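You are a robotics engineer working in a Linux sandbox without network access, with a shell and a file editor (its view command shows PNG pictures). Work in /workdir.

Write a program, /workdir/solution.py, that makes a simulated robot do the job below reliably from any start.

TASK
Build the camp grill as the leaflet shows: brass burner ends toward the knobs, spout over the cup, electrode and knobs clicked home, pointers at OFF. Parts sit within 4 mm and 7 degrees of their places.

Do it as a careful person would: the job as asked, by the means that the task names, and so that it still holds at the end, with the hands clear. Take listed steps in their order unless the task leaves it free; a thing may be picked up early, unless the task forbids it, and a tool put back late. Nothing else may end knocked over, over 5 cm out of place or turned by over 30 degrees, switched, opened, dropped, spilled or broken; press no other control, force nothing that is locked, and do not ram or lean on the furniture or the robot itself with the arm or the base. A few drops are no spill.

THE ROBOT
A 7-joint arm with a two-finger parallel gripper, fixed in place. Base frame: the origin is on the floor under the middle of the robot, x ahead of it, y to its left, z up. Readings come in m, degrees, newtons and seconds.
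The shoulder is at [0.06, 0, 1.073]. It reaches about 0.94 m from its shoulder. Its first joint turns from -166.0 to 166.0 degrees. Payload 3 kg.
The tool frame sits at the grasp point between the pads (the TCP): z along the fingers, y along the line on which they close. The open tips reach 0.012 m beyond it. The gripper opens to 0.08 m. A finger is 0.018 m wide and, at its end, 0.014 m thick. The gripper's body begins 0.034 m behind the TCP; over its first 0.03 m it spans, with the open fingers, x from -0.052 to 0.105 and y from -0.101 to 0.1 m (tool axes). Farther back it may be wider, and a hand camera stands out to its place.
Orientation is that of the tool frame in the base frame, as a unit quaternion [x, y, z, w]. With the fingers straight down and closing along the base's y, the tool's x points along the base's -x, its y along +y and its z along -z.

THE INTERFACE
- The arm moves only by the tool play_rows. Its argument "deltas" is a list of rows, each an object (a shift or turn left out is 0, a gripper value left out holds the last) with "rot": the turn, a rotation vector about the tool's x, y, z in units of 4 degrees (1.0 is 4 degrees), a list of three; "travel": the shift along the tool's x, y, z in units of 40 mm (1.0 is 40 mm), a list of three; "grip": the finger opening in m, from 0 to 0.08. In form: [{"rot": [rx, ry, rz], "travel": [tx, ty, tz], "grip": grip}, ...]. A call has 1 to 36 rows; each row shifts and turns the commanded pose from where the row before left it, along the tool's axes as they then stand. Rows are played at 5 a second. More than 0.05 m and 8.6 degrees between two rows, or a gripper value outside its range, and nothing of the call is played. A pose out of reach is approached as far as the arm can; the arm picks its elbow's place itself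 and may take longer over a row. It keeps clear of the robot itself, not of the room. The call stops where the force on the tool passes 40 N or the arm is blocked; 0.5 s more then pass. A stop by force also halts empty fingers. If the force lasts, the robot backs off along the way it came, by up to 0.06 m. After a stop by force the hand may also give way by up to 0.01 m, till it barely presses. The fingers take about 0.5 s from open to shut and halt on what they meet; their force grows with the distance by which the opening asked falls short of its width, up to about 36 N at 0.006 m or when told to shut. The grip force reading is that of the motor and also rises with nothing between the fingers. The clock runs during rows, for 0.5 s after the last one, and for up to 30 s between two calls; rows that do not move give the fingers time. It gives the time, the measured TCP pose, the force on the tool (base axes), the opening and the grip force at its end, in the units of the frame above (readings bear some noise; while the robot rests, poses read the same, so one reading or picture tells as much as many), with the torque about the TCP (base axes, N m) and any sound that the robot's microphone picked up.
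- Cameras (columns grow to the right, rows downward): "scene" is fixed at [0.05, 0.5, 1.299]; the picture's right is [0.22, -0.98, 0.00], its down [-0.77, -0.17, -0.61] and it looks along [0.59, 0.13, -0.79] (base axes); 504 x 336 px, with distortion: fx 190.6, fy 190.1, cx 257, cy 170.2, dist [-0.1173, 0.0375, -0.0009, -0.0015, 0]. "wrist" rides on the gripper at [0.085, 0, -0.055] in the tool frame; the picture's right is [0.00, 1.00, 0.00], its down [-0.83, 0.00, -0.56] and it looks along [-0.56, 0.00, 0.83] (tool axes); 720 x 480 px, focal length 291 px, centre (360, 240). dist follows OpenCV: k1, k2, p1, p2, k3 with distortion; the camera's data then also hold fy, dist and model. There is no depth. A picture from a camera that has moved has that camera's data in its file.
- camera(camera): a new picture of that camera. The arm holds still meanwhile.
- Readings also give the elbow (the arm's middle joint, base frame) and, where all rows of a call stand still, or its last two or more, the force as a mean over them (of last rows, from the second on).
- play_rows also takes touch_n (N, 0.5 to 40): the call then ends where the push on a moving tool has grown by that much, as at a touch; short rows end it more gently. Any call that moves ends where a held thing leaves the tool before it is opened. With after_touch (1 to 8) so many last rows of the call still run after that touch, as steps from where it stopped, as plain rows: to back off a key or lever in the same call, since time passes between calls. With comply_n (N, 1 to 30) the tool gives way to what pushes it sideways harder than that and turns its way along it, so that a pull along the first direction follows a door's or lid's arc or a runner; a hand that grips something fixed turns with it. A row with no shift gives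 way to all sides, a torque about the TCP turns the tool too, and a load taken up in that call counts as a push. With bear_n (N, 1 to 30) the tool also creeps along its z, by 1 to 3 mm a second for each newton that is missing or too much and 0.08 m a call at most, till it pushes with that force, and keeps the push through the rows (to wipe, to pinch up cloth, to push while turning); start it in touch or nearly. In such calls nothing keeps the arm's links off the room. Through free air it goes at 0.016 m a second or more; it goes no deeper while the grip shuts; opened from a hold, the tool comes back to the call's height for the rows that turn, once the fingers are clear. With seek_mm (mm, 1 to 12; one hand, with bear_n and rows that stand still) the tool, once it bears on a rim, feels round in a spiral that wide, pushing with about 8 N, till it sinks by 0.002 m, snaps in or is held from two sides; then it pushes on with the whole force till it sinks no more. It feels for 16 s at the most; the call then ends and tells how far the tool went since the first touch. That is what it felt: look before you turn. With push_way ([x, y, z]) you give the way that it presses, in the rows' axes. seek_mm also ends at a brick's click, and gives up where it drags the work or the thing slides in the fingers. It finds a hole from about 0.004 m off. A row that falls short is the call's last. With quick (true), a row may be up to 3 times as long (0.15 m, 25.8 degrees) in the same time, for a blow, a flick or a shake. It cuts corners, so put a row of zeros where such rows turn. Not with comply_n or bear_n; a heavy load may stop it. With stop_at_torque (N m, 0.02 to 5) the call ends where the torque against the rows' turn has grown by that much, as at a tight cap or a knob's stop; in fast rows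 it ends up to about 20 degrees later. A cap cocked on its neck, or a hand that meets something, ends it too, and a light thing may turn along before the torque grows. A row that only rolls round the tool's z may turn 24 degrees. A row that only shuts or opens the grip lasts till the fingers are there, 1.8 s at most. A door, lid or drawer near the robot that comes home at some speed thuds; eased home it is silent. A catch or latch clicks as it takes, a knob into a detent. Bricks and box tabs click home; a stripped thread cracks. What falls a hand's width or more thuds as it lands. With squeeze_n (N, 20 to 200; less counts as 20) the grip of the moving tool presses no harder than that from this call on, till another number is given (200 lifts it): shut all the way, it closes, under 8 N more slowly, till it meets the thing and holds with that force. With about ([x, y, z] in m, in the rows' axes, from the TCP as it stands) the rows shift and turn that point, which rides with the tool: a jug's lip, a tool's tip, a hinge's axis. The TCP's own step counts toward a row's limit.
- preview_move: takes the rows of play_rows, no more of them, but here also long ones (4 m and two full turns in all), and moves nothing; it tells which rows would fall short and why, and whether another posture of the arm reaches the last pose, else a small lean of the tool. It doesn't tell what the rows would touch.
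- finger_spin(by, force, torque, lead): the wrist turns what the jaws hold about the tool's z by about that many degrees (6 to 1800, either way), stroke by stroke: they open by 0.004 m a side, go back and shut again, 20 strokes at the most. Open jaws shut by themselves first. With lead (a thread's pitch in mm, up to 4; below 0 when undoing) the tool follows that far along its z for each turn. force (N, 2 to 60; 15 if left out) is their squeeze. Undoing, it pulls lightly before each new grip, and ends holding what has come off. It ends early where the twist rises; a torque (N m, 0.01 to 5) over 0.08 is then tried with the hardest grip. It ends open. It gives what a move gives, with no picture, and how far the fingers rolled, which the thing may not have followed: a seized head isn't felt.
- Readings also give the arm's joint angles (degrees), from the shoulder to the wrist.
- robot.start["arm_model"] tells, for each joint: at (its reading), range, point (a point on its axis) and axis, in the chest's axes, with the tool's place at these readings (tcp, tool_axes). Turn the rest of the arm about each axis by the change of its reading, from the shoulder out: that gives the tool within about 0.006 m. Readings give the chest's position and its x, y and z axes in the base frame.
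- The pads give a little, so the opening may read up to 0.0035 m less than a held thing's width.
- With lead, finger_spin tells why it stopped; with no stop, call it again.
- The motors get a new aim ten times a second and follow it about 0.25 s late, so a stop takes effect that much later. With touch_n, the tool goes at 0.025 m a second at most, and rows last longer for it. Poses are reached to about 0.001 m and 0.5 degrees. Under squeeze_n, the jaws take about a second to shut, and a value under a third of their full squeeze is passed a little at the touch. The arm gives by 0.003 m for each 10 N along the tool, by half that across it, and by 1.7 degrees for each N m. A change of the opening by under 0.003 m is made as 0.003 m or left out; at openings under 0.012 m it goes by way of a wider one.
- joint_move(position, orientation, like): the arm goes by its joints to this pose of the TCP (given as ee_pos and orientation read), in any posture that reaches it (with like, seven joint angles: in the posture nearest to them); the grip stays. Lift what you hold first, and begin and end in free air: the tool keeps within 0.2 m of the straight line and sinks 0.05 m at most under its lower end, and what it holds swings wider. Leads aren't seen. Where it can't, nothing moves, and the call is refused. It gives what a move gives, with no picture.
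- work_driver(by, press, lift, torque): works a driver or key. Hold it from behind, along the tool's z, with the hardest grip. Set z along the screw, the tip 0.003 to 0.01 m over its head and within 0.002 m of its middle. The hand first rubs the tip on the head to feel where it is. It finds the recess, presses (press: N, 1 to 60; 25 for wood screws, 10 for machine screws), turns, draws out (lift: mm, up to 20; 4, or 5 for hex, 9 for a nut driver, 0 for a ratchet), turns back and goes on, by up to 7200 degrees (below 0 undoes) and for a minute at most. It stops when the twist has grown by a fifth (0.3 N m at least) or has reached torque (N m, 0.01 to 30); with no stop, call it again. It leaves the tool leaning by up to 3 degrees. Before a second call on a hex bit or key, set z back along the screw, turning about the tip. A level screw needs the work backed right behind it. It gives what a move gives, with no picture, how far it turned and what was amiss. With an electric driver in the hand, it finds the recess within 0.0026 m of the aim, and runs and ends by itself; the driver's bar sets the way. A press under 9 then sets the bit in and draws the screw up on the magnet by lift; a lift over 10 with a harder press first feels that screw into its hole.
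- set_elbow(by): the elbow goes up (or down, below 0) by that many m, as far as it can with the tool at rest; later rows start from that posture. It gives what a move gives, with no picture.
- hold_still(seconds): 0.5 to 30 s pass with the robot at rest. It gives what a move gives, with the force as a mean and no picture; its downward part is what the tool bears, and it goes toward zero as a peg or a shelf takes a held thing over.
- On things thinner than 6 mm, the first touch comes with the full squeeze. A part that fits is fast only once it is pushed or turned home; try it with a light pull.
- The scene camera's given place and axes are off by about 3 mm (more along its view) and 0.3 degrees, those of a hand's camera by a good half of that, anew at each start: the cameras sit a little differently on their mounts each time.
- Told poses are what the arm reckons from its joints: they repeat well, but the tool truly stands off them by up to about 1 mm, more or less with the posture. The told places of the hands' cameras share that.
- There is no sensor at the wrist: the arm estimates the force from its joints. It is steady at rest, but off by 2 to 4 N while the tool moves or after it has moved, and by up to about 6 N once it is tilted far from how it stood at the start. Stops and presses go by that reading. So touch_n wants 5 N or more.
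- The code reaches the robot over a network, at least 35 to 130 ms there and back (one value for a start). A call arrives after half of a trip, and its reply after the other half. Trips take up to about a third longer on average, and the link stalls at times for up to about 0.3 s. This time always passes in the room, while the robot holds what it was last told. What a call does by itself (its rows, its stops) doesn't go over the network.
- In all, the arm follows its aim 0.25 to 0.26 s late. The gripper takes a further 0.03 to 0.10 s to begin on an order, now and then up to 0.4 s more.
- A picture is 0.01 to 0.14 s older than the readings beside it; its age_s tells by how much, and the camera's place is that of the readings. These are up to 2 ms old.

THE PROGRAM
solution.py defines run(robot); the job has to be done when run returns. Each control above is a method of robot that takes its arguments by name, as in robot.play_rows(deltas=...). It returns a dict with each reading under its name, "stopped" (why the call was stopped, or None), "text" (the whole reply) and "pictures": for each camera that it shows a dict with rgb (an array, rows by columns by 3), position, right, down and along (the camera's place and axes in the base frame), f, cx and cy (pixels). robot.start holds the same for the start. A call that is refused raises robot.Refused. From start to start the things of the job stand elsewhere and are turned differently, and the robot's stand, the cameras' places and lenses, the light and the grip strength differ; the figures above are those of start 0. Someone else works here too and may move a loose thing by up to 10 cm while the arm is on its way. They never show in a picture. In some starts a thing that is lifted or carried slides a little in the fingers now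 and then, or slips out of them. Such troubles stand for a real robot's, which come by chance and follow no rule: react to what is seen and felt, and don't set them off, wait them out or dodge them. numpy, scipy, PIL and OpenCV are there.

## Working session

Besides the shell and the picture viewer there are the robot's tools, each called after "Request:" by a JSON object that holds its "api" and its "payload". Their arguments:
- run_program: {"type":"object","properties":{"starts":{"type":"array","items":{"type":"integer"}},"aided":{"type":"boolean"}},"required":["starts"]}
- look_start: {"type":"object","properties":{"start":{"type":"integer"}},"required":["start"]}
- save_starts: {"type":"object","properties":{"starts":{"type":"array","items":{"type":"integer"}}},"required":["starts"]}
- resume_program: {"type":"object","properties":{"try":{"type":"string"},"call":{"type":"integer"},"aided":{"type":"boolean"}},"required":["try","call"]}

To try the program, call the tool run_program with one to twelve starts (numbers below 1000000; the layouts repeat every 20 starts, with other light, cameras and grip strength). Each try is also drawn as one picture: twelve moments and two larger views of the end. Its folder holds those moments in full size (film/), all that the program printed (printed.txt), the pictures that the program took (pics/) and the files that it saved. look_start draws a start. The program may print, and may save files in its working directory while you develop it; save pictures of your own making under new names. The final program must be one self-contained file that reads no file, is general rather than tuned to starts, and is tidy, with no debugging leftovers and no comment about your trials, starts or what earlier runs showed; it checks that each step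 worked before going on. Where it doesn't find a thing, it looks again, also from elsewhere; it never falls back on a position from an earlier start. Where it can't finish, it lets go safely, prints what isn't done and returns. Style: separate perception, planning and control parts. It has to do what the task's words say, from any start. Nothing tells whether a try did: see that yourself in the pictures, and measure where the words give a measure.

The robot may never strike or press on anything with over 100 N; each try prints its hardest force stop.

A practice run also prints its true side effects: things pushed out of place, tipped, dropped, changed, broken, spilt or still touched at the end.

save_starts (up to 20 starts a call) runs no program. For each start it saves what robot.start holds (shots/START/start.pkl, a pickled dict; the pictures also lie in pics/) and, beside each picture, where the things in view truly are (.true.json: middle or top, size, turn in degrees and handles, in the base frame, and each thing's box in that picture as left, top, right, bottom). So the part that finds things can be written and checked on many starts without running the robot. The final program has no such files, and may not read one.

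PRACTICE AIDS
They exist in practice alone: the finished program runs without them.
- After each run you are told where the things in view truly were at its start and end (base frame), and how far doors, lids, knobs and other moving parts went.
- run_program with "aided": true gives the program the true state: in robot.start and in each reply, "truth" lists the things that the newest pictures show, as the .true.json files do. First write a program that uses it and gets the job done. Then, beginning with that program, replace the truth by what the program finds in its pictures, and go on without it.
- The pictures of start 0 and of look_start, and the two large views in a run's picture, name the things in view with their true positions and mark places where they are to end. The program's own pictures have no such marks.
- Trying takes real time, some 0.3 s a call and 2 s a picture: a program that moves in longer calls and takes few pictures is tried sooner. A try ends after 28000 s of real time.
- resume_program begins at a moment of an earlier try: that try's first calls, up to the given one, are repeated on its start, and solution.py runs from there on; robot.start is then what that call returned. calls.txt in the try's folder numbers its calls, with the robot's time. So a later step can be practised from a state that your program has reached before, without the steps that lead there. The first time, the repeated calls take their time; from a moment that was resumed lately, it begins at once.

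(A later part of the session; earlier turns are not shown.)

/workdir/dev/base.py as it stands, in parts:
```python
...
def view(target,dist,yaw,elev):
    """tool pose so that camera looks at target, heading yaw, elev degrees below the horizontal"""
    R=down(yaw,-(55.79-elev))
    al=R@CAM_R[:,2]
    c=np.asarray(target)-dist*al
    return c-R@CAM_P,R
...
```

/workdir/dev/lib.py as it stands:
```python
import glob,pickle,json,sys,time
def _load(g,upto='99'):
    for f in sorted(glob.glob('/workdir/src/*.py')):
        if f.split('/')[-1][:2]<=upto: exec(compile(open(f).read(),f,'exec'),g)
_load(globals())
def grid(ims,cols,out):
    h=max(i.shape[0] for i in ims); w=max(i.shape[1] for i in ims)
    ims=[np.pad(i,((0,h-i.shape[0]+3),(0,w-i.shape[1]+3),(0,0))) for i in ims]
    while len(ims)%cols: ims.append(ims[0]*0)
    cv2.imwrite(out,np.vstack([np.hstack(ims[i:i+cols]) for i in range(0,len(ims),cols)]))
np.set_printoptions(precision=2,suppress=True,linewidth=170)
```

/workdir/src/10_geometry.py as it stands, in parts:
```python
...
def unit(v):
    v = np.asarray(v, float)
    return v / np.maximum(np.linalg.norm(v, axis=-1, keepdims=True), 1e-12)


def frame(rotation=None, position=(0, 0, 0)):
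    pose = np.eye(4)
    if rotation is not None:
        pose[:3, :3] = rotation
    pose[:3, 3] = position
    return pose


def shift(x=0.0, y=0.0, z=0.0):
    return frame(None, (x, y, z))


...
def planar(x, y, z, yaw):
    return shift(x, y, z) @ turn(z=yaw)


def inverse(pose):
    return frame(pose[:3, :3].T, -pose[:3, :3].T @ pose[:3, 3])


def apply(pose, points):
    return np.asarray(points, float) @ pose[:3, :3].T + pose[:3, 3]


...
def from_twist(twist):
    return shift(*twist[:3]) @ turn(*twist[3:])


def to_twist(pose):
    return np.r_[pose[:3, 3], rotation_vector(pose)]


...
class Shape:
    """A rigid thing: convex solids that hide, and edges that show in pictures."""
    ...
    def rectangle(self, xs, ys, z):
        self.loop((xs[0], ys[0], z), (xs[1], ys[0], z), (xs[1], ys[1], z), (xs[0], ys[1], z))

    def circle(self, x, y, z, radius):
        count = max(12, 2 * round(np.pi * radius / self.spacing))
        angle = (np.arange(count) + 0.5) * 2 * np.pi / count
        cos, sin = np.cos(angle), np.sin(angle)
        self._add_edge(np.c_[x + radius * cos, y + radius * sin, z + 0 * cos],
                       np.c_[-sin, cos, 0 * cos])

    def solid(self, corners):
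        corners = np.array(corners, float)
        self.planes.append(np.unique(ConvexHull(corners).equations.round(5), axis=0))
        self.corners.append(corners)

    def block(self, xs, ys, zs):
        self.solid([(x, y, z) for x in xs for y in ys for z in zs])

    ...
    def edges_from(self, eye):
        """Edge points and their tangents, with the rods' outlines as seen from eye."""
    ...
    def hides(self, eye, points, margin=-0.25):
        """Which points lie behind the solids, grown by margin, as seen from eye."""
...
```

View /workdir/tmp/a.png

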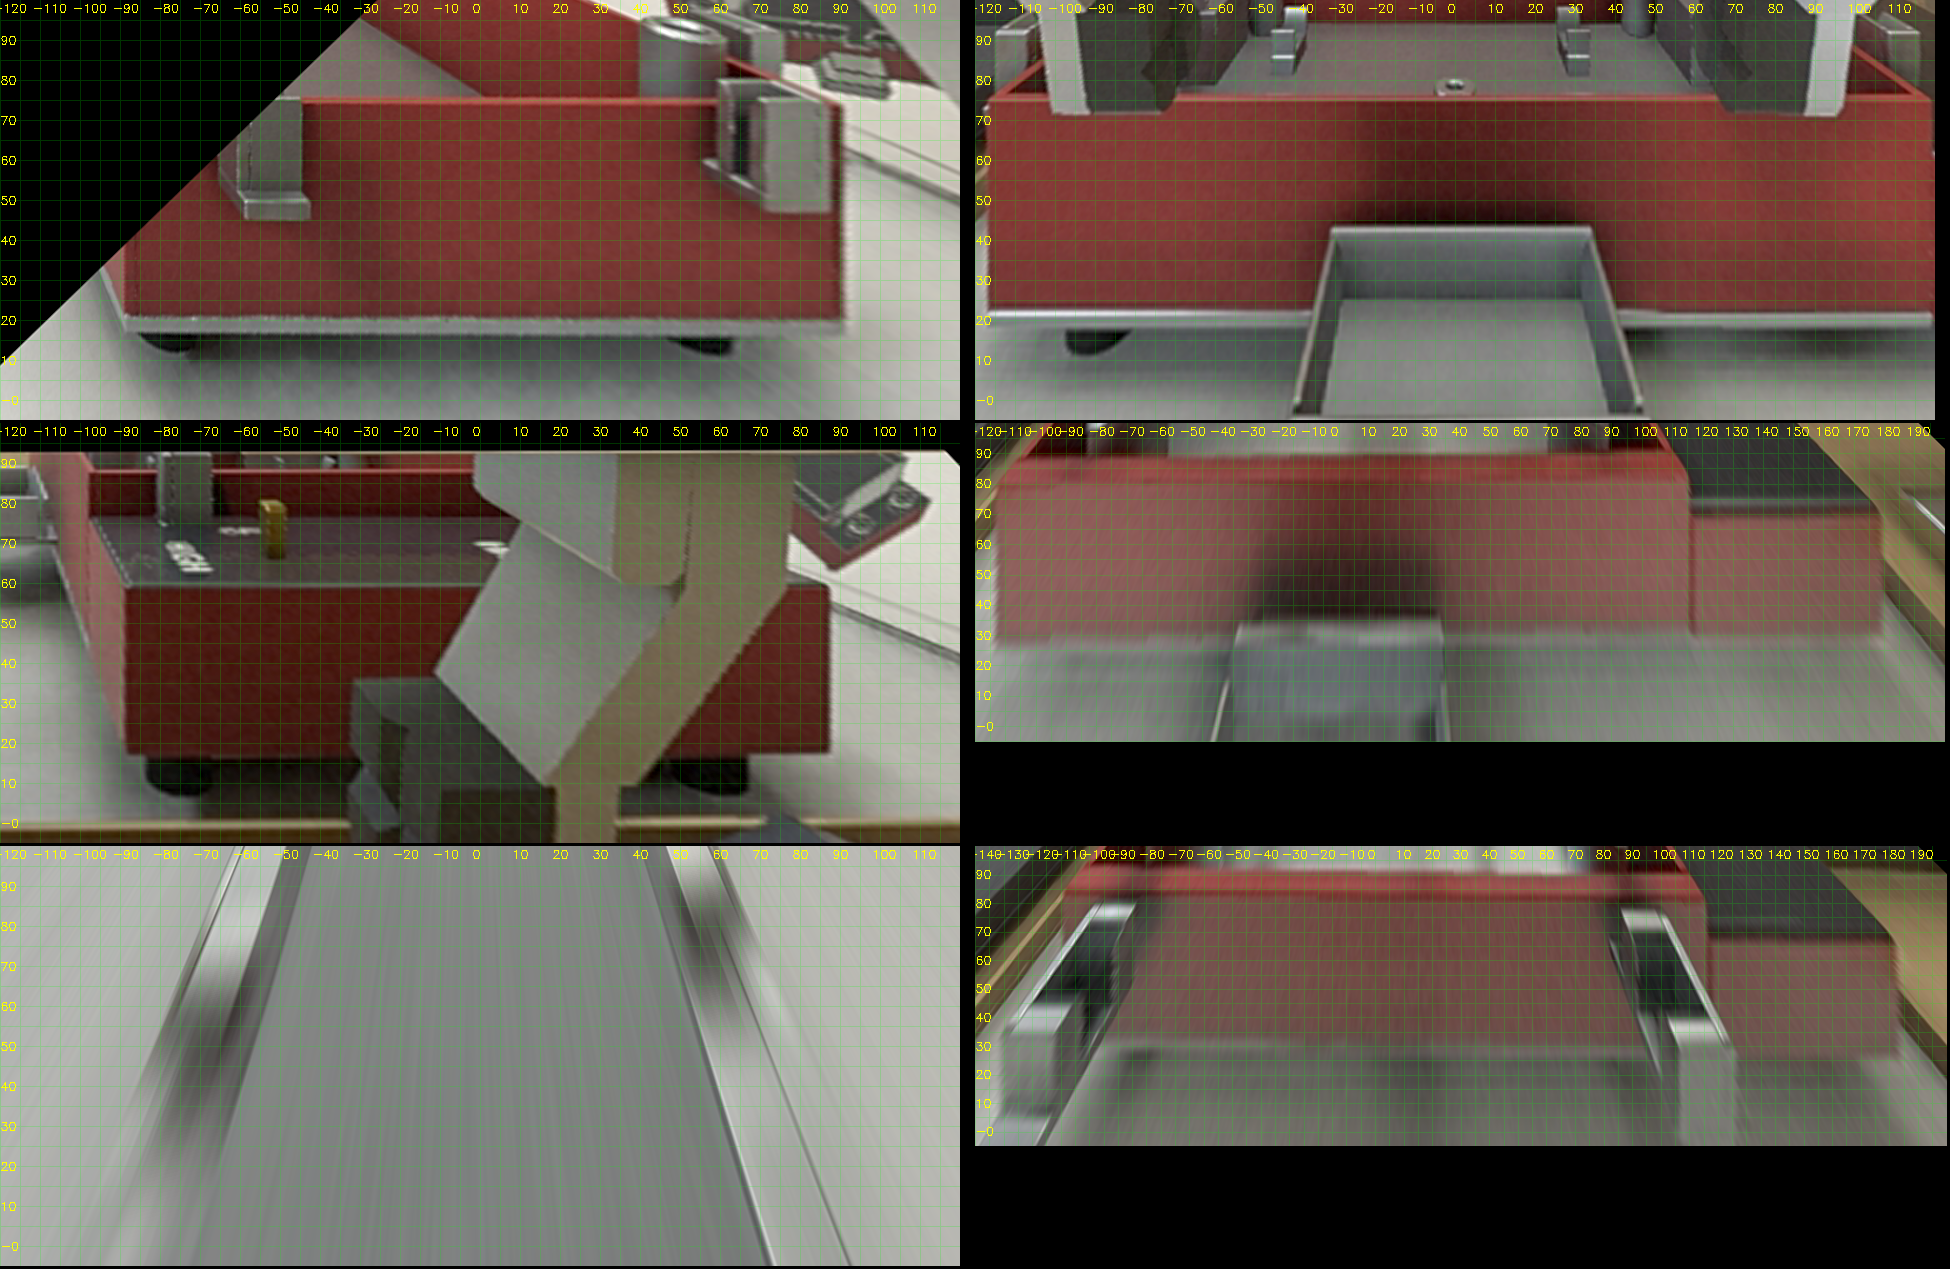

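View /workdir/tmp/b.png

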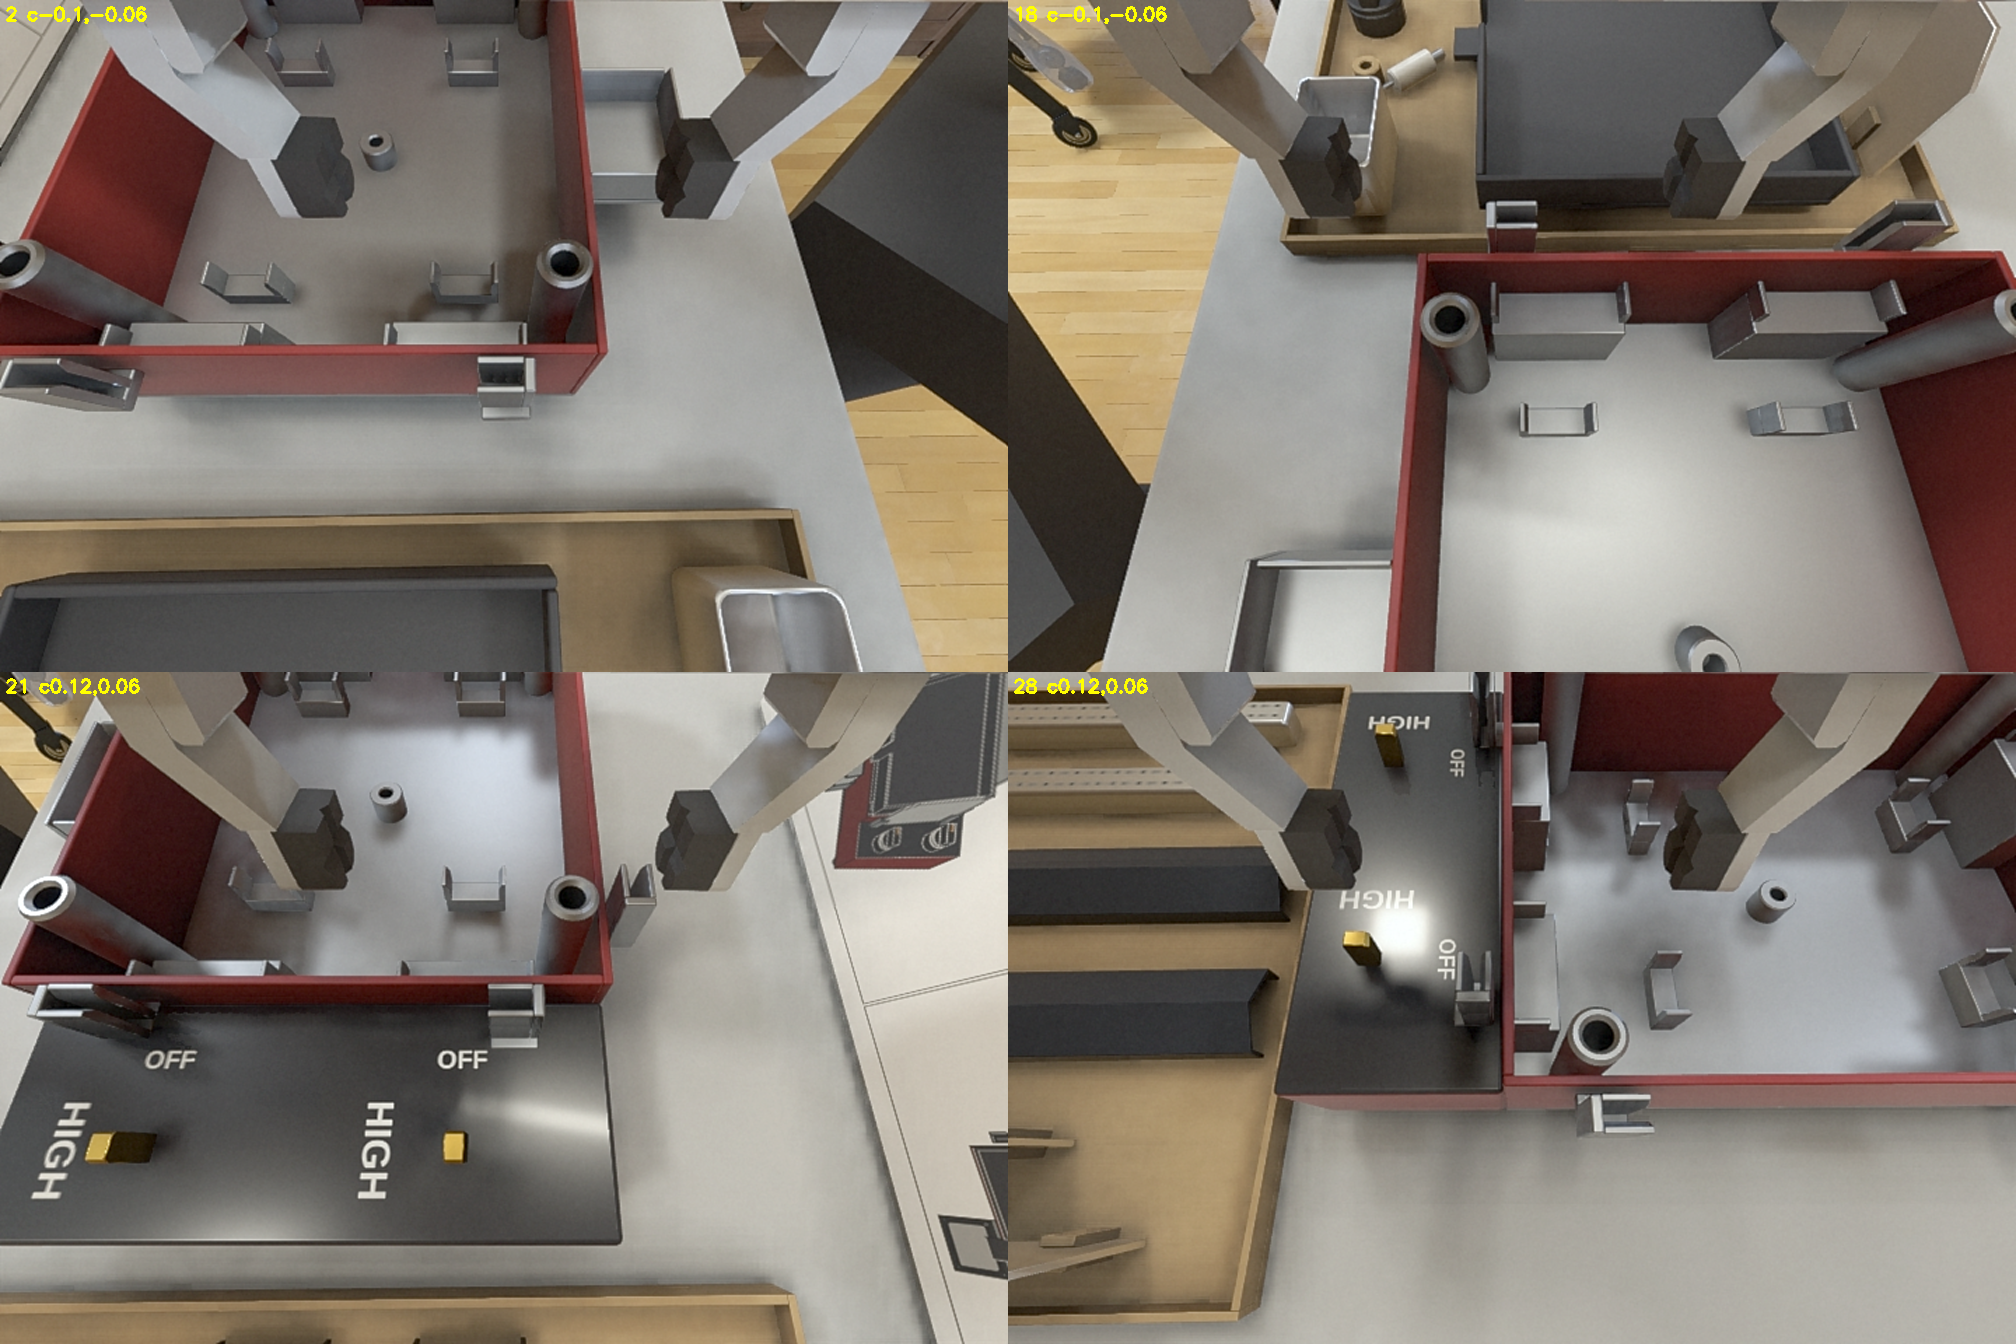

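```bash
cd /workdir && cat > src/30_fit.py <<'E'
# ----------------------------------------------------------------------------
# Perception: fitting the models' edges to pictures
# ----------------------------------------------------------------------------

NOMINAL_MOUNT = frame(unit([[0, 1, 0], [-0.827, 0, -0.5623], [-0.5623, 0, 0.827]]).T, (85, 0, -55))


class View:
    """A wrist picture with the tool's pose and the finger opening that go with it."""

    def __init__(self, picture, tool, opening, mount):
        self.rgb = np.asarray(picture["rgb"])
        self.focal = float(picture["f"])
        self.centre = np.array([picture["cx"], picture["cy"]], float) - 0.5
        self.tool, self.opening, self.mount = tool, opening, mount
        self.size = np.array(self.rgb.shape[1::-1])
        self.gain = 200.0 / max(np.percentile(self.rgb[::4, ::4], 95), 20.0)
        self.image = cv2.GaussianBlur(self.rgb.astype(np.float32) * np.float32(self.gain), (0, 0), 0.6)
        self.fingers = finger_shape(opening)

    @property
    def camera(self):
        return self.tool @ self.mount

    def pixels(self, in_camera):
        return in_camera[..., :2] / np.maximum(in_camera[..., 2:], 1.0) * self.focal + self.centre

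    def project(self, points):
        return self.pixels(apply(inverse(self.camera), points))

    def contains(self, pixels, border=4):
        return ((pixels > border) & (pixels < self.size - (border + 1, border + 14))).all(-1)

    def shows(self, points, others=()):
        """Which points of the base frame are in the picture, with nothing known in front."""
        shown = self.contains(self.project(points))
        for shape, pose in [(self.fingers, self.tool), *others]:
            local = inverse(pose)
            if shown.any():
                shown[shown] = ~shape.hides(apply(local, self.camera[:3, 3]), apply(local, points[shown]), 0.3)
        return shown

    def colours(self, points):
        return sample(self.image, self.project(points)[None])[0]


def sample(image, pixels):
    return cv2.remap(image, np.ascontiguousarray(pixels, np.float32), None, cv2.INTER_LINEAR,
                     borderMode=cv2.BORDER_REPLICATE)


def visible_edges(view, shape, pose, others=()):
    """The model's edge points that the view should show: points, pixels, normals, indices."""
    to_camera = inverse(view.camera) @ pose
    eye = inverse(to_camera)[:3, 3]
    points, tangents = shape.edges_from(eye)
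    pixels = view.pixels(apply(to_camera, points))
    along = view.pixels(apply(to_camera, points + tangents)) - pixels
    depth = apply(to_camera, points)[:, 2]
    keep = view.contains(pixels) & (np.linalg.norm(along, axis=1) * depth > 0.2 * view.focal)
    if shape is not view.fingers:
        keep[keep] = view.shows(apply(pose, points[keep]), others)
    keep[keep] = ~shape.hides(eye, points[keep])
    along = unit(along[keep])
    return points[keep], pixels[keep], np.c_[-along[:, 1], along[:, 0]], np.flatnonzero(keep)


def nearest_edges(view, pixels, normals, reach):
    """Along each normal, the offset in pixels of the likeliest edge, and its strength."""
    steps = np.arange(-reach - 1.0, reach + 1.01, 0.5)
    line = pixels[:, None] + steps[None, :, None] * normals[:, None]
    along = np.c_[normals[:, 1], -normals[:, 0]][:, None]
    profile = sum(sample(view.image, line + k * along) for k in (-1.5, -0.5, 0.5, 1.5)) / 4
    slope = np.linalg.norm(profile[:, 2:] - profile[:, :-2], axis=2) / np.sqrt(3)
    left, middle, right = slope[:, :-2], slope[:, 1:-1], slope[:, 2:]
    merit = np.sqrt(middle) * np.exp(-(steps[2:-2] / reach) ** 2) * ((middle >= left) & (middle > right))
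    best = np.arange(len(pixels)), merit.argmax(1)
    bend = np.minimum(left[best] - 2 * middle[best] + right[best], -1e-6)
    offset = steps[2:-2][best[1]] + np.clip(0.25 * (left[best] - right[best]) / bend, -0.25, 0.25)
    level = profile[:, 2:-2].mean(2)[best]
    return offset, np.where(merit[best] > 0, middle[best] * np.sqrt(120.0 / (level + 20.0)), 0.0)


def edge_equations(view, shape, pose, reach, others=()):
    """Weighted equations for a twist of the thing and for one of the camera."""
    points, pixels, normals, _ = visible_edges(view, shape, pose, others)
    if not len(points):
        return np.zeros((0, 6)), np.zeros((0, 6)), np.zeros(0), np.zeros(0)
    offset, strength = nearest_edges(view, pixels, normals, reach)
    to_camera = inverse(view.camera) @ pose
    seen = apply(to_camera, points)
    slope = np.c_[normals, -(normals * seen[:, :2]).sum(1) / seen[:, 2]] * view.focal / seen[:, 2:]
    local = slope @ to_camera[:3, :3]
    by_thing = np.c_[local, np.radians(np.cross(points, local))]
    by_camera = -np.c_[slope, np.radians(np.cross(seen, slope))]
    return by_thing, by_camera, offset, np.clip((strength - 1.5) / 6.0, 0.0, 1.0)


def robust_solve(matrix, offset, weight, prior_matrix, prior_offset, scale):
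    """Least squares that discounts the edges which disagree with the rest."""
    prior_normal, prior_side = prior_matrix.T @ prior_matrix, prior_matrix.T @ prior_offset
    step = np.zeros(matrix.shape[1])
    for _ in range(5):
        trust = weight / (1 + ((offset - matrix @ step) / scale) ** 2) ** 2
        normal = matrix.T @ (matrix * trust[:, None]) + prior_normal
        step = np.linalg.solve(normal, matrix.T @ (trust * offset) + prior_side)
    return step


def fit_pose(views, shape, pose, slack, reaches=(6, 4, 3, 2, 2), others=(), anchor=None):
    """Moves the pose till the model's edges lie on those of the pictures.

    slack tells, for each of the thing's own six freedoms, how far it is likely off anchor.
    """
    anchor = pose if anchor is None else anchor
    stiffness = np.diag(1.0 / np.asarray(slack, float))
    for reach in reaches:
        parts = [edge_equations(view, shape, pose, reach, others) for view in views]
        matrix, _, offset, weight = (np.concatenate(column) for column in zip(*parts))
        home = stiffness @ to_twist(inverse(pose) @ anchor)
        pose = pose @ from_twist(robust_solve(matrix, offset, weight, stiffness, home, 0.5 * reach))
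    return pose


def edge_support(views, shape, pose, others=()):
    """The share of the edges in view that the pictures confirm, and their number."""
    parts = [edge_equations(view, shape, pose, 2.5, others) for view in views]
    offset, weight = (np.concatenate([part[k] for part in parts]) for k in (2, 3))
    agreement = np.sqrt(weight) * np.exp(-(offset / 1.2) ** 2)
    return agreement.sum() / max(len(offset), 1), len(offset)
E
cat > src/20_models.py <<'E'
def finger_shape(opening):
    shape = Shape(1.5)
    for side in (-1, 1):
        y = opening / 2
        shape.block((-10, 10), (side * (y - 1), side * (y + 15)), (-12, 13))
        shape.solid([(x, side * (y + dy), z) for x in (-12, 12) for dy, z in ((6, -8), (18, -8), (0, -45), (28, -45), (28, -28))])
    return shape


def firebox_shape():
    shape = Shape(4)
    shape.rectangle((-120, 120), (-90, 90), 74)
    shape.rectangle((-117, 117), (-87, 87), 74)
    shape.rectangle((-117, 117), (-87, 87), 20)
    shape.block((-120, 120), (-90, 90), (16, 20))
    for side in (-1, 1):
        shape.block((-120, 120), (87 * side, 90 * side), (20, 74))
        shape.block((117 * side, 120 * side), (-90, 90), (20, 74))
        shape.line((120, 89 * side, 58), (190, 89 * side, 58))
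        for end in (-1, 1):
            shape.rod(92 * end, 77 * side, (20, 82), 7.5)
            shape.circle(92 * end, 77 * side, 82, 7.5)
            shape.block((104 * end, 117 * end), (22 * side, 68 * side), (20, 62))
    shape.line((190, -89, 58), (190, 89, 58))
    shape.block((120, 190), (-89, 89), (16, 58))
    shape.rod(0, 0, (20, 32), 7)
    shape.circle(0, 0, 32, 7)
    return shape
E
cat > dev/tools.py <<'E'
from lib import *
def told_tool(d):
    cam=frame(Rotation.from_matrix(np.array([d['right'],d['down'],d['along']]).T).as_matrix(),np.array(d['position'])*1e3)
    return cam@inverse(NOMINAL_MOUNT)
def load_views(path,mount=None):
    L=pickle.load(open(path,'rb'))
    mount=NOMINAL_MOUNT.copy() if mount is None else mount
    off=np.mean([told_tool(d)[:3,3]-d['p']*1e3 for d in L],0)
    V=[View(d,shift(*-off)@told_tool(d),d['w']*1e3,mount) for d in L]
    for v,d in zip(V,L): v.truth=d.get('truth'); v.tag=d.get('tag')
    return V
def draw(view,items,sc=2,crop=None,flip=True,gam=.75,others=()):
    im=np.clip(view.rgb*view.gain,0,255)[...,::-1]
    im=cv2.resize((255*(im/255.)**gam).astype(np.uint8),None,fx=sc,fy=sc,interpolation=cv2.INTER_CUBIC)
    allp=[]
    for shape,pose in items:
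        pts,pix,n,_=visible_edges(view,shape,pose,others)
        if not len(pts): continue
        off,st=nearest_edges(view,pix,n,2.5); allp.append(pix)
        for p,o,s in zip(pix,off,st):
            col=(0,255,0) if abs(o)<1 and s>3 else (0,0,255)
            cv2.circle(im,tuple(np.round(((p+.5)*sc-.5)*16).astype(int)),16,col,-1,cv2.LINE_AA,4)
    if crop is not None and allp:
        c=np.vstack(allp); c=((c.min(0)+c.max(0))/2*sc).astype(int)
        im=np.pad(im,((crop,crop),(crop,crop),(0,0)))[c[1]+crop//2:c[1]+crop//2+crop,c[0]+crop//2:c[0]+crop//2+crop]
    return np.ascontiguousarray(im[::-1,::-1] if flip else im)
def joint_cal(V,shape,pose,reaches,slack=(20,20,1,.05,.05,5),vs=(.4,.4,.4,.05,.05,.05)):
    """mount + pose + per view slack"""
    base=[getattr(v,'told',v.tool) for v in V]; mount=V[0].mount; anchor=pose
    for v,b in zip(V,base): v.told=b
    n=12+6*len(V)
    for reach in reaches:
        M=[];O=[];W=[]
        for i,v in enumerate(V):
            a,b,o,w=edge_equations(v,shape,pose,reach)
            m=np.zeros((len(o),n)); m[:,:6]=a; m[:,6:12]=b; m[:,12+6*i:18+6*i]=b
            M.append(m);O.append(o);W.append(w)
        S=np.diag(1/np.r_[slack,3,3,3,.4,.4,.4,np.tile(vs,len(V))])
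        home=np.r_[to_twist(inverse(pose)@anchor),to_twist(inverse(mount)@NOMINAL_MOUNT),np.concatenate([to_twist(inverse(v.camera)@v.told@mount) for v in V])]
        st=robust_solve(np.vstack(M),np.concatenate(O),np.concatenate(W),S,S@home,.5*reach)
        pose=pose@from_twist(st[:6]); cams=[v.camera@from_twist(st[6:12])@from_twist(st[12+6*i:18+6*i]) for i,v in enumerate(V)]
        mount[:]=mount@from_twist(st[6:12])
        for v,c in zip(V,cams): v.tool=c@inverse(mount)
    return pose
def triang(V,shape,pose,reach=3,others=(),ids=None):
    """per edge offsets"""
    rows={}
    for v in V:
        pts,pix,n,idx=visible_edges(v,shape,pose,others)
        if not len(pts): continue
        a,_,o,w=edge_equations(v,shape,pose,reach,others)
        for k,i in enumerate(idx):
            if i<len(shape.points): rows.setdefault(shape.edge_ids[i],[]).append((i,a[k,:3],o[k],w[k]))
    for e in sorted(rows):
        if ids is not None and e not in ids: continue
        I,A,o,w=map(np.array,zip(*rows[e])); P=shape.points[shape.edge_ids==e]; T=shape.tangents[shape.edge_ids==e]
        circ=np.ptp(T,axis=0).max()>.5; c=P.mean(0)
        if circ: A=np.c_[A,(A*unit(shape.points[I]-c)).sum(1)]
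        S=np.eye(A.shape[1])*.5
        st=robust_solve(A,o,w,S,np.zeros(len(S)),reach*.5); st=robust_solve(A,o-A@st,w,S,np.zeros(len(S)),.7)+st
        inl=((abs(o-A@st)<.7)*w).sum()/len(o)
        print(f'{e:3d}','circ' if circ else 'line',c,('r=%.2f'%np.linalg.norm(P[0]-c) if circ else 'xyz'[abs(T[0]).argmax()]),'->',c+st[:3],('r=%.2f'%(np.linalg.norm(P[0]-c)+st[3]) if circ else ''),f'n={len(o)} inl={inl:.2f}')
E
cat > tmp/c1.py <<'E'
import sys; sys.path.insert(0,'dev')
from tools import *
V=load_views('runs/004_start16/log.pkl'); S=firebox_shape()
pose=planar(340,337,740,-46)@shift(-28,19)
t=time.time()
pose=joint_cal(V[:30],S,pose,(10,8,6,5,4,3,3,2,2),vs=(.1,.1,.1,.02,.02,.02))
print(time.time()-t,to_twist(pose),to_twist(inverse(NOMINAL_MOUNT)@V[0].mount),V[0].mount[:3,3])
triang(V[:30],S,pose,6)
grid([draw(V[i],[(S,pose)],1.4) for i in (0,8,12,21)],2,'tmp/a.png')
E
python3 tmp/c1.py
```

```text
1.3965749740600586 [334.66 368.8  739.58  -0.01  -0.14 -45.64] [ 0.24 -1.79 -1.73 -0.05 -0.07 -0.18] [ 87.45   0.24 -55.43]
  0 line [  0. -90.  74.] x -> [ -0.   -89.7   73.76]  n=928 inl=0.81
  1 line [120.   0.  74.] y -> [119.93   0.    73.89]  n=676 inl=0.88
  2 line [-0. 90. 74.] x -> [ 0.   89.85 73.85]  n=882 inl=0.80
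  3 line [-120.   -0.   74.] y -> [-119.78    0.     74.03]  n=737 inl=0.71
  4 line [  0. -87.  74.] x -> [ -0.   -87.09  74.01]  n=938 inl=0.76
  5 line [117.   0.  74.] y -> [117.15   0.    73.78]  n=714 inl=0.91
  6 line [ 0. 87. 74.] x -> [-0.   87.08 73.98]  n=846 inl=0.62
  7 line [-117.   -0.   74.] y -> [-117.04    0.     74.07]  n=727 inl=0.81
  8 line [  0. -87.  20.] x -> [  0.   -87.09  20.17]  n=776 inl=0.87
  9 line [117.   0.  20.] y -> [117.13   0.    20.6 ]  n=270 inl=0.71
 10 line [ 0. 87. 20.] x -> [-0.   87.16 20.37]  n=915 inl=0.91
 11 line [-117.   -0.   20.] y -> [-117.28    0.     20.38]  n=187 inl=0.94
 12 line [155. -89.  58.] x -> [155.   -89.49  58.9 ]  n=246 inl=0.80
 13 circ [-92. -77.  82.] r=7.50 -> [-92.95 -77.22  82.24] r=7.06 n=151 inl=0.35
 14 circ [ 92. -77.  82.] r=7.50 -> [ 92.94 -77.55  81.03] r=6.32 n=171 inl=0.42
 15 line [155.  89.  58.] x -> [155.    89.69  58.44]  n=186 inl=0.79
 16 circ [-92.  77.  82.] r=7.50 -> [-93.4   77.36  81.75] r=7.09 n=161 inl=0.28
 17 circ [92. 77. 82.] r=7.50 -> [93.42 77.15 81.87] r=6.89 n=175 inl=0.29
 18 line [190.   0.  58.] y -> [189.79  -0.    58.64]  n=605 inl=0.86
 19 circ [-0. -0. 32.] r=7.00 -> [-0.01  0.07 31.56] r=7.27 n=312 inl=0.58
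```

View /workdir/tmp/a.png

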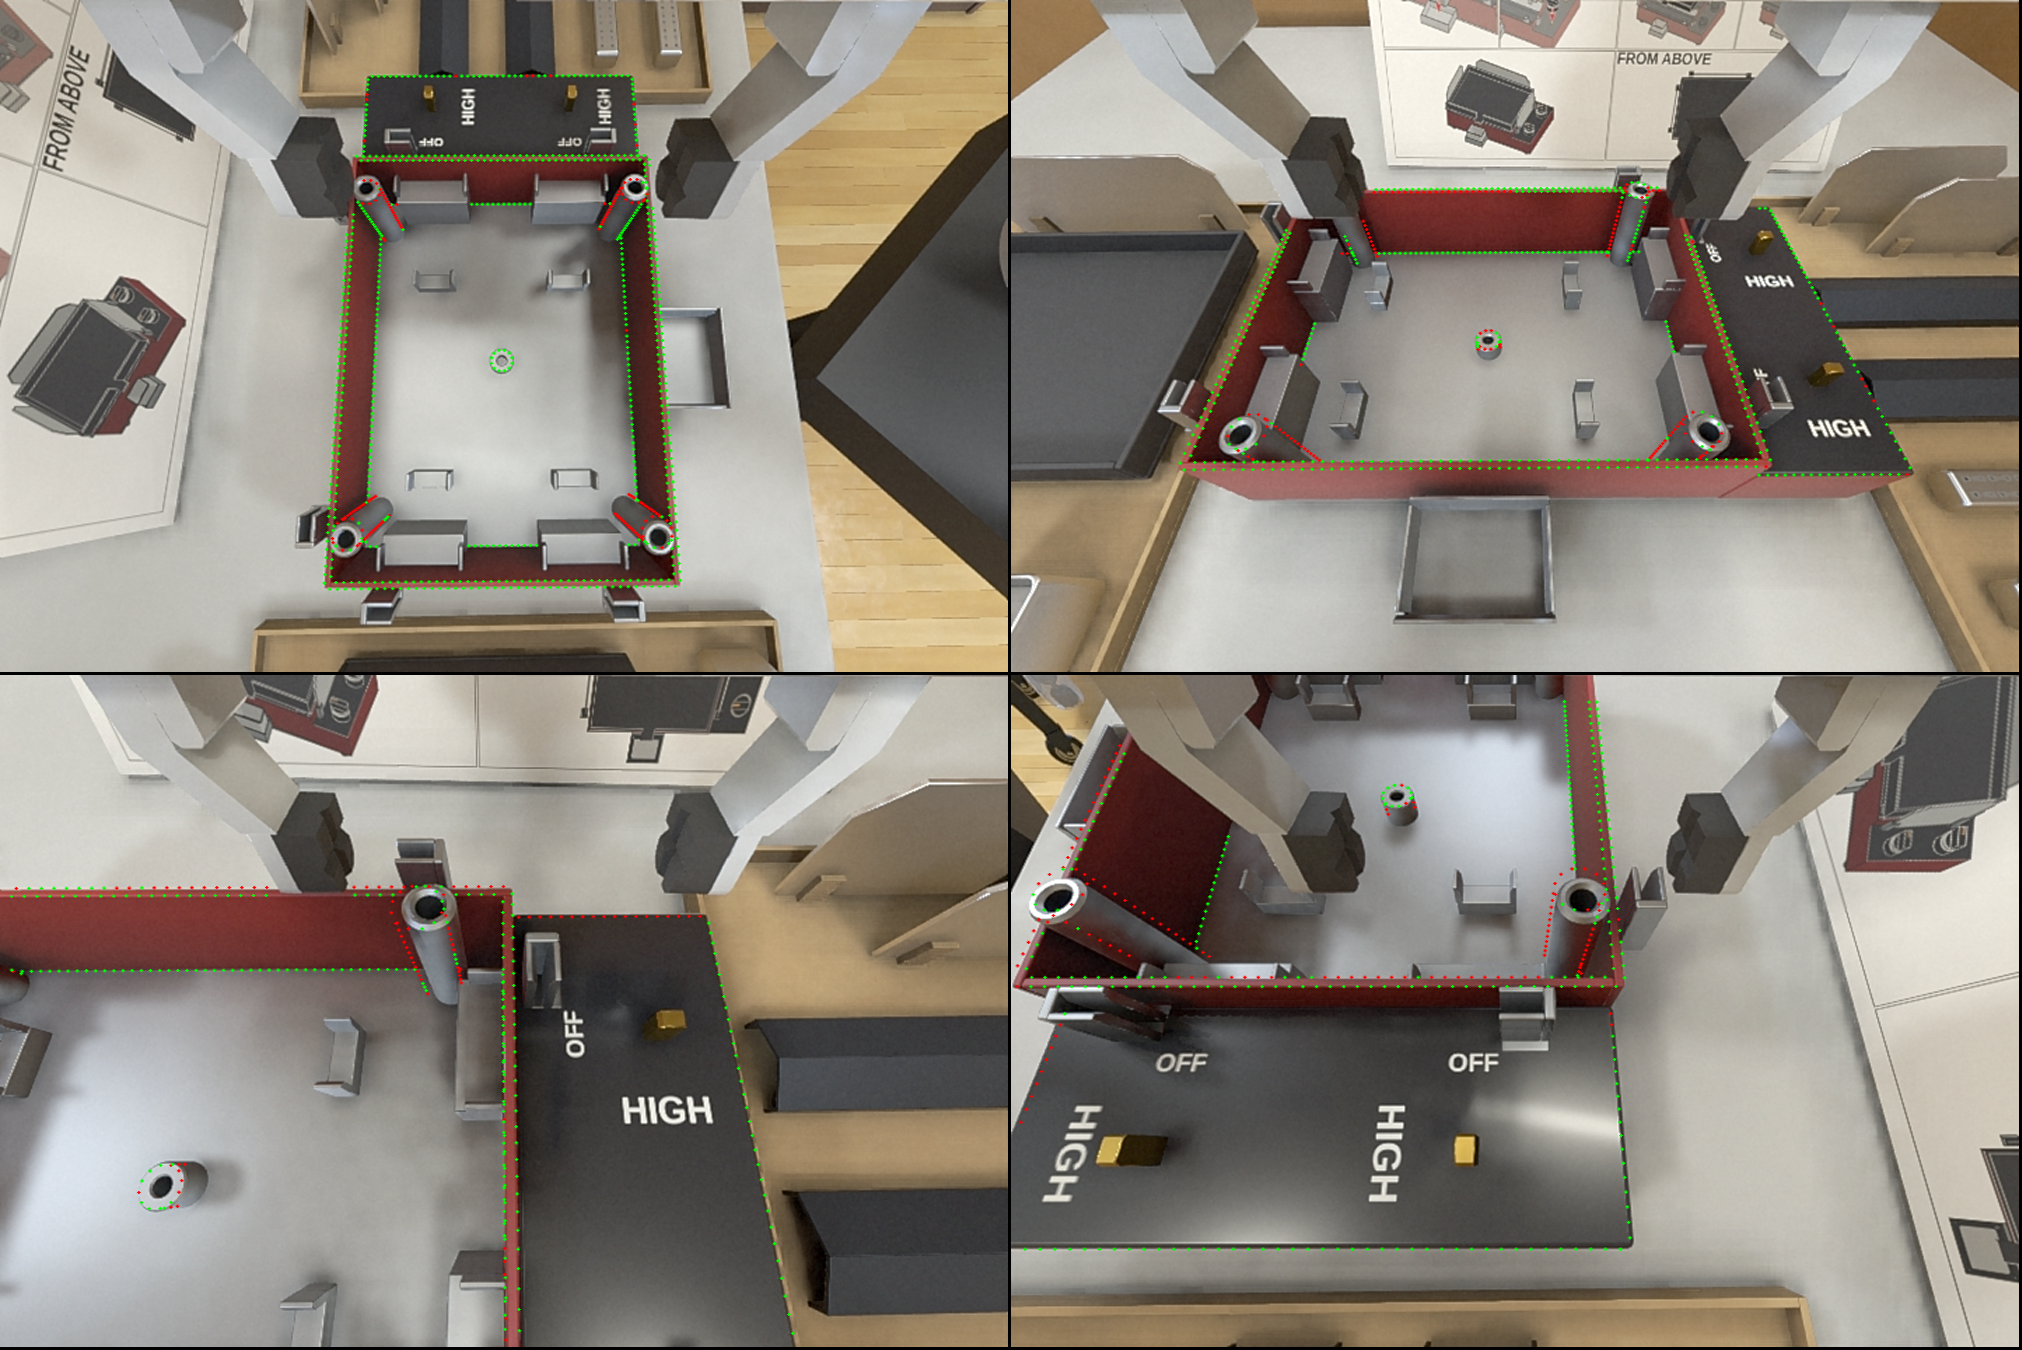

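```bash
cd /workdir && sed -i 's/92 \* end, 77 \* side, (20, 82), 7.5/94 * end, 77.5 * side, (20, 82), 7/; s/shape.circle(92 \* end, 77 \* side, 82, 7.5)/shape.circle(94 * end, 77.5 * side, 82, 7); shape.circle(94 * end, 77.5 * side, 81, 4)/; s/89 \* side, 58/90 * side, 59/g; s/(190, -89, 58), (190, 89, 58)/(190, -90, 59), (190, 90, 59)/' src/20_models.py && cat >> dev/tools.py <<'E'
def rect(v,pose,plane,h,ra,rb,res=.1,step=5,gam=.75,label=''):
    a=np.arange(ra[0],ra[1],res); b=np.arange(rb[1],rb[0],-res)
    A,B=np.meshgrid(a,b); H=np.full_like(A,h)
    P=np.stack({'z':(A,B,H),'y':(A,H,B),'x':(H,A,B)}[plane],-1)
    vs=v if isinstance(v,list) else [v]
    st=[]
    for w in vs:
        px=w.project(apply(pose,P))
        if len(vs)>1 and not w.shows(apply(pose,P[::20,::20].reshape(-1,3))).all(): continue
        st.append(cv2.remap(np.clip(w.rgb*w.gain,0,255)[...,::-1].astype('f4'),px.astype('f4'),None,cv2.INTER_CUBIC))
    im=(255*(np.clip(np.median(st,0),0,255)/255.)**gam).astype(np.uint8).copy(); ov=im.copy()
    for g in np.arange(np.ceil(ra[0]/step)*step,ra[1],step):
        x=int(round((g-ra[0])/res)); cv2.line(ov,(x,0),(x,im.shape[0]),(0,255,0),1)
    for g in np.arange(np.ceil(rb[0]/step)*step,rb[1],step):
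        y=int(round((rb[1]-g)/res)); cv2.line(ov,(0,y),(im.shape[1],y),(0,255,0),1)
    im=cv2.addWeighted(im,.7,ov,.3,0)
    k=1 if step/res>35 else 2
    for g in np.arange(np.ceil(ra[0]/step/k)*step*k,ra[1],step*k): cv2.putText(im,f'{g:g}',(int((g-ra[0])/res)-8,12),0,.42,(0,255,255),1)
    for g in np.arange(np.ceil(rb[0]/step/k)*step*k,rb[1],step*k): cv2.putText(im,f'{g:g}',(0,int((rb[1]-g)/res)+4),0,.42,(0,255,255),1)
    cv2.putText(im,f'{label} {plane}={h}',(40,im.shape[0]-8),0,.5,(255,255,0),1)
    return im
def best(V,pose,pt,direction,k=0):
    """view that sees pt best from the given local direction"""
    w=apply(pose,pt); sc=[]
    for v in V:
        d=v.camera[:3,3]-w; ok=v.shows(w+np.array([[0,0,0],[8,8,0],[-8,-8,0],[8,-8,0],[-8,8,0.]])).all()
        sc.append(ok*max(0,unit(d)@pose[:3,:3]@unit(direction))**4/np.linalg.norm(d))
    return V[np.argsort(sc)[::-1][k]]
def get16():
    V=load_views('runs/004_start16/log.pkl'); S=firebox_shape()
    V[0].mount[:]=V[0].mount@from_twist([.24,-1.79,-1.73,0,0,0])
    pose=joint_cal(V[:30],S,planar(334.7,368.8,740,-45.64),(5,4,3,3,2,2,2))
    return V,S,pose
E
cat > tmp/c1.py <<'E'
import sys; sys.path.insert(0,'dev')
from tools import *
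V,S,pose=get16()
print(to_twist(pose),to_twist(inverse(NOMINAL_MOUNT)@V[0].mount),V[0].mount[:3,3])
dv=np.array([to_twist(v.tool@inverse(shift(*0*v.tool[:3,3])@v.told)) for v in V[:30]])
print(np.array([v.tool[:3,3]-v.told[:3,3] for v in V[:30]]).std(0))
triang(V[:30],S,pose,3,ids=range(12,30))
F=V[:30]; ims=[]
def add(pt,dr,plane,k=0,r=20):
    i='xyz'.index(plane); o=[j for j in range(3) if j!=i]
    ims.append(rect(best(F,pose,pt,dr,k),pose,plane,pt[i],(pt[o[0]]-r,pt[o[0]]+r),(pt[o[1]]-r,pt[o[1]]+r),.08))
add((94,77,82),(0,0,1),'z'); add((0,0,32),(0,0,1),'z'); add((162,45,72),(0,0,1),'z'); add((162,45,68),(0,-1,.5),'y')
add((132,62,80),(0,0,1),'z'); add((-132,-62,80),(0,0,1),'z'); add((92,100,80),(0,0,1),'z'); add((-137,62,66),(-1,0,.5),'x')
add((60,45,30),(0,0,1),'z'); add((56,45,30),(-1,0,.6),'x'); add((-72,-45,30),(0,0,1),'z'); add((-70,45,30),(1,0,.6),'x')
grid(ims,4,'tmp/a.png')
E
python3 tmp/c1.py
```

```text
[334.67 368.87 739.86   0.07  -0.02 -45.64] [ 0.19 -1.79 -2.23 -0.07 -0.05 -0.16] [ 87.74   0.19 -55.84]
[0.18 0.18 0.26]
 12 line [155. -90.  59.] x -> [155.   -89.8   59.19]  n=246 inl=0.91
 13 circ [-94.  -77.5  82. ] r=7.00 -> [-93.82 -77.27  81.95] r=6.82 n=147 inl=0.39
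 15 circ [ 94.  -77.5  82. ] r=7.00 -> [ 93.84 -77.37  81.72] r=6.85 n=168 inl=0.39
 17 line [155.  90.  59.] x -> [155.    89.85  58.95]  n=186 inl=0.92
 18 circ [-94.   77.5  82. ] r=7.00 -> [-93.99  77.52  81.75] r=7.16 n=158 inl=0.36
 20 circ [94.  77.5 82. ] r=7.00 -> [94.1  77.59 81.42] r=7.20 n=171 inl=0.49
 22 line [190.   0.  59.] y -> [189.97   0.    59.04]  n=618 inl=0.89
 23 circ [-0. -0. 32.] r=7.00 -> [-0.1   0.06 31.67] r=7.24 n=312 inl=0.71
```

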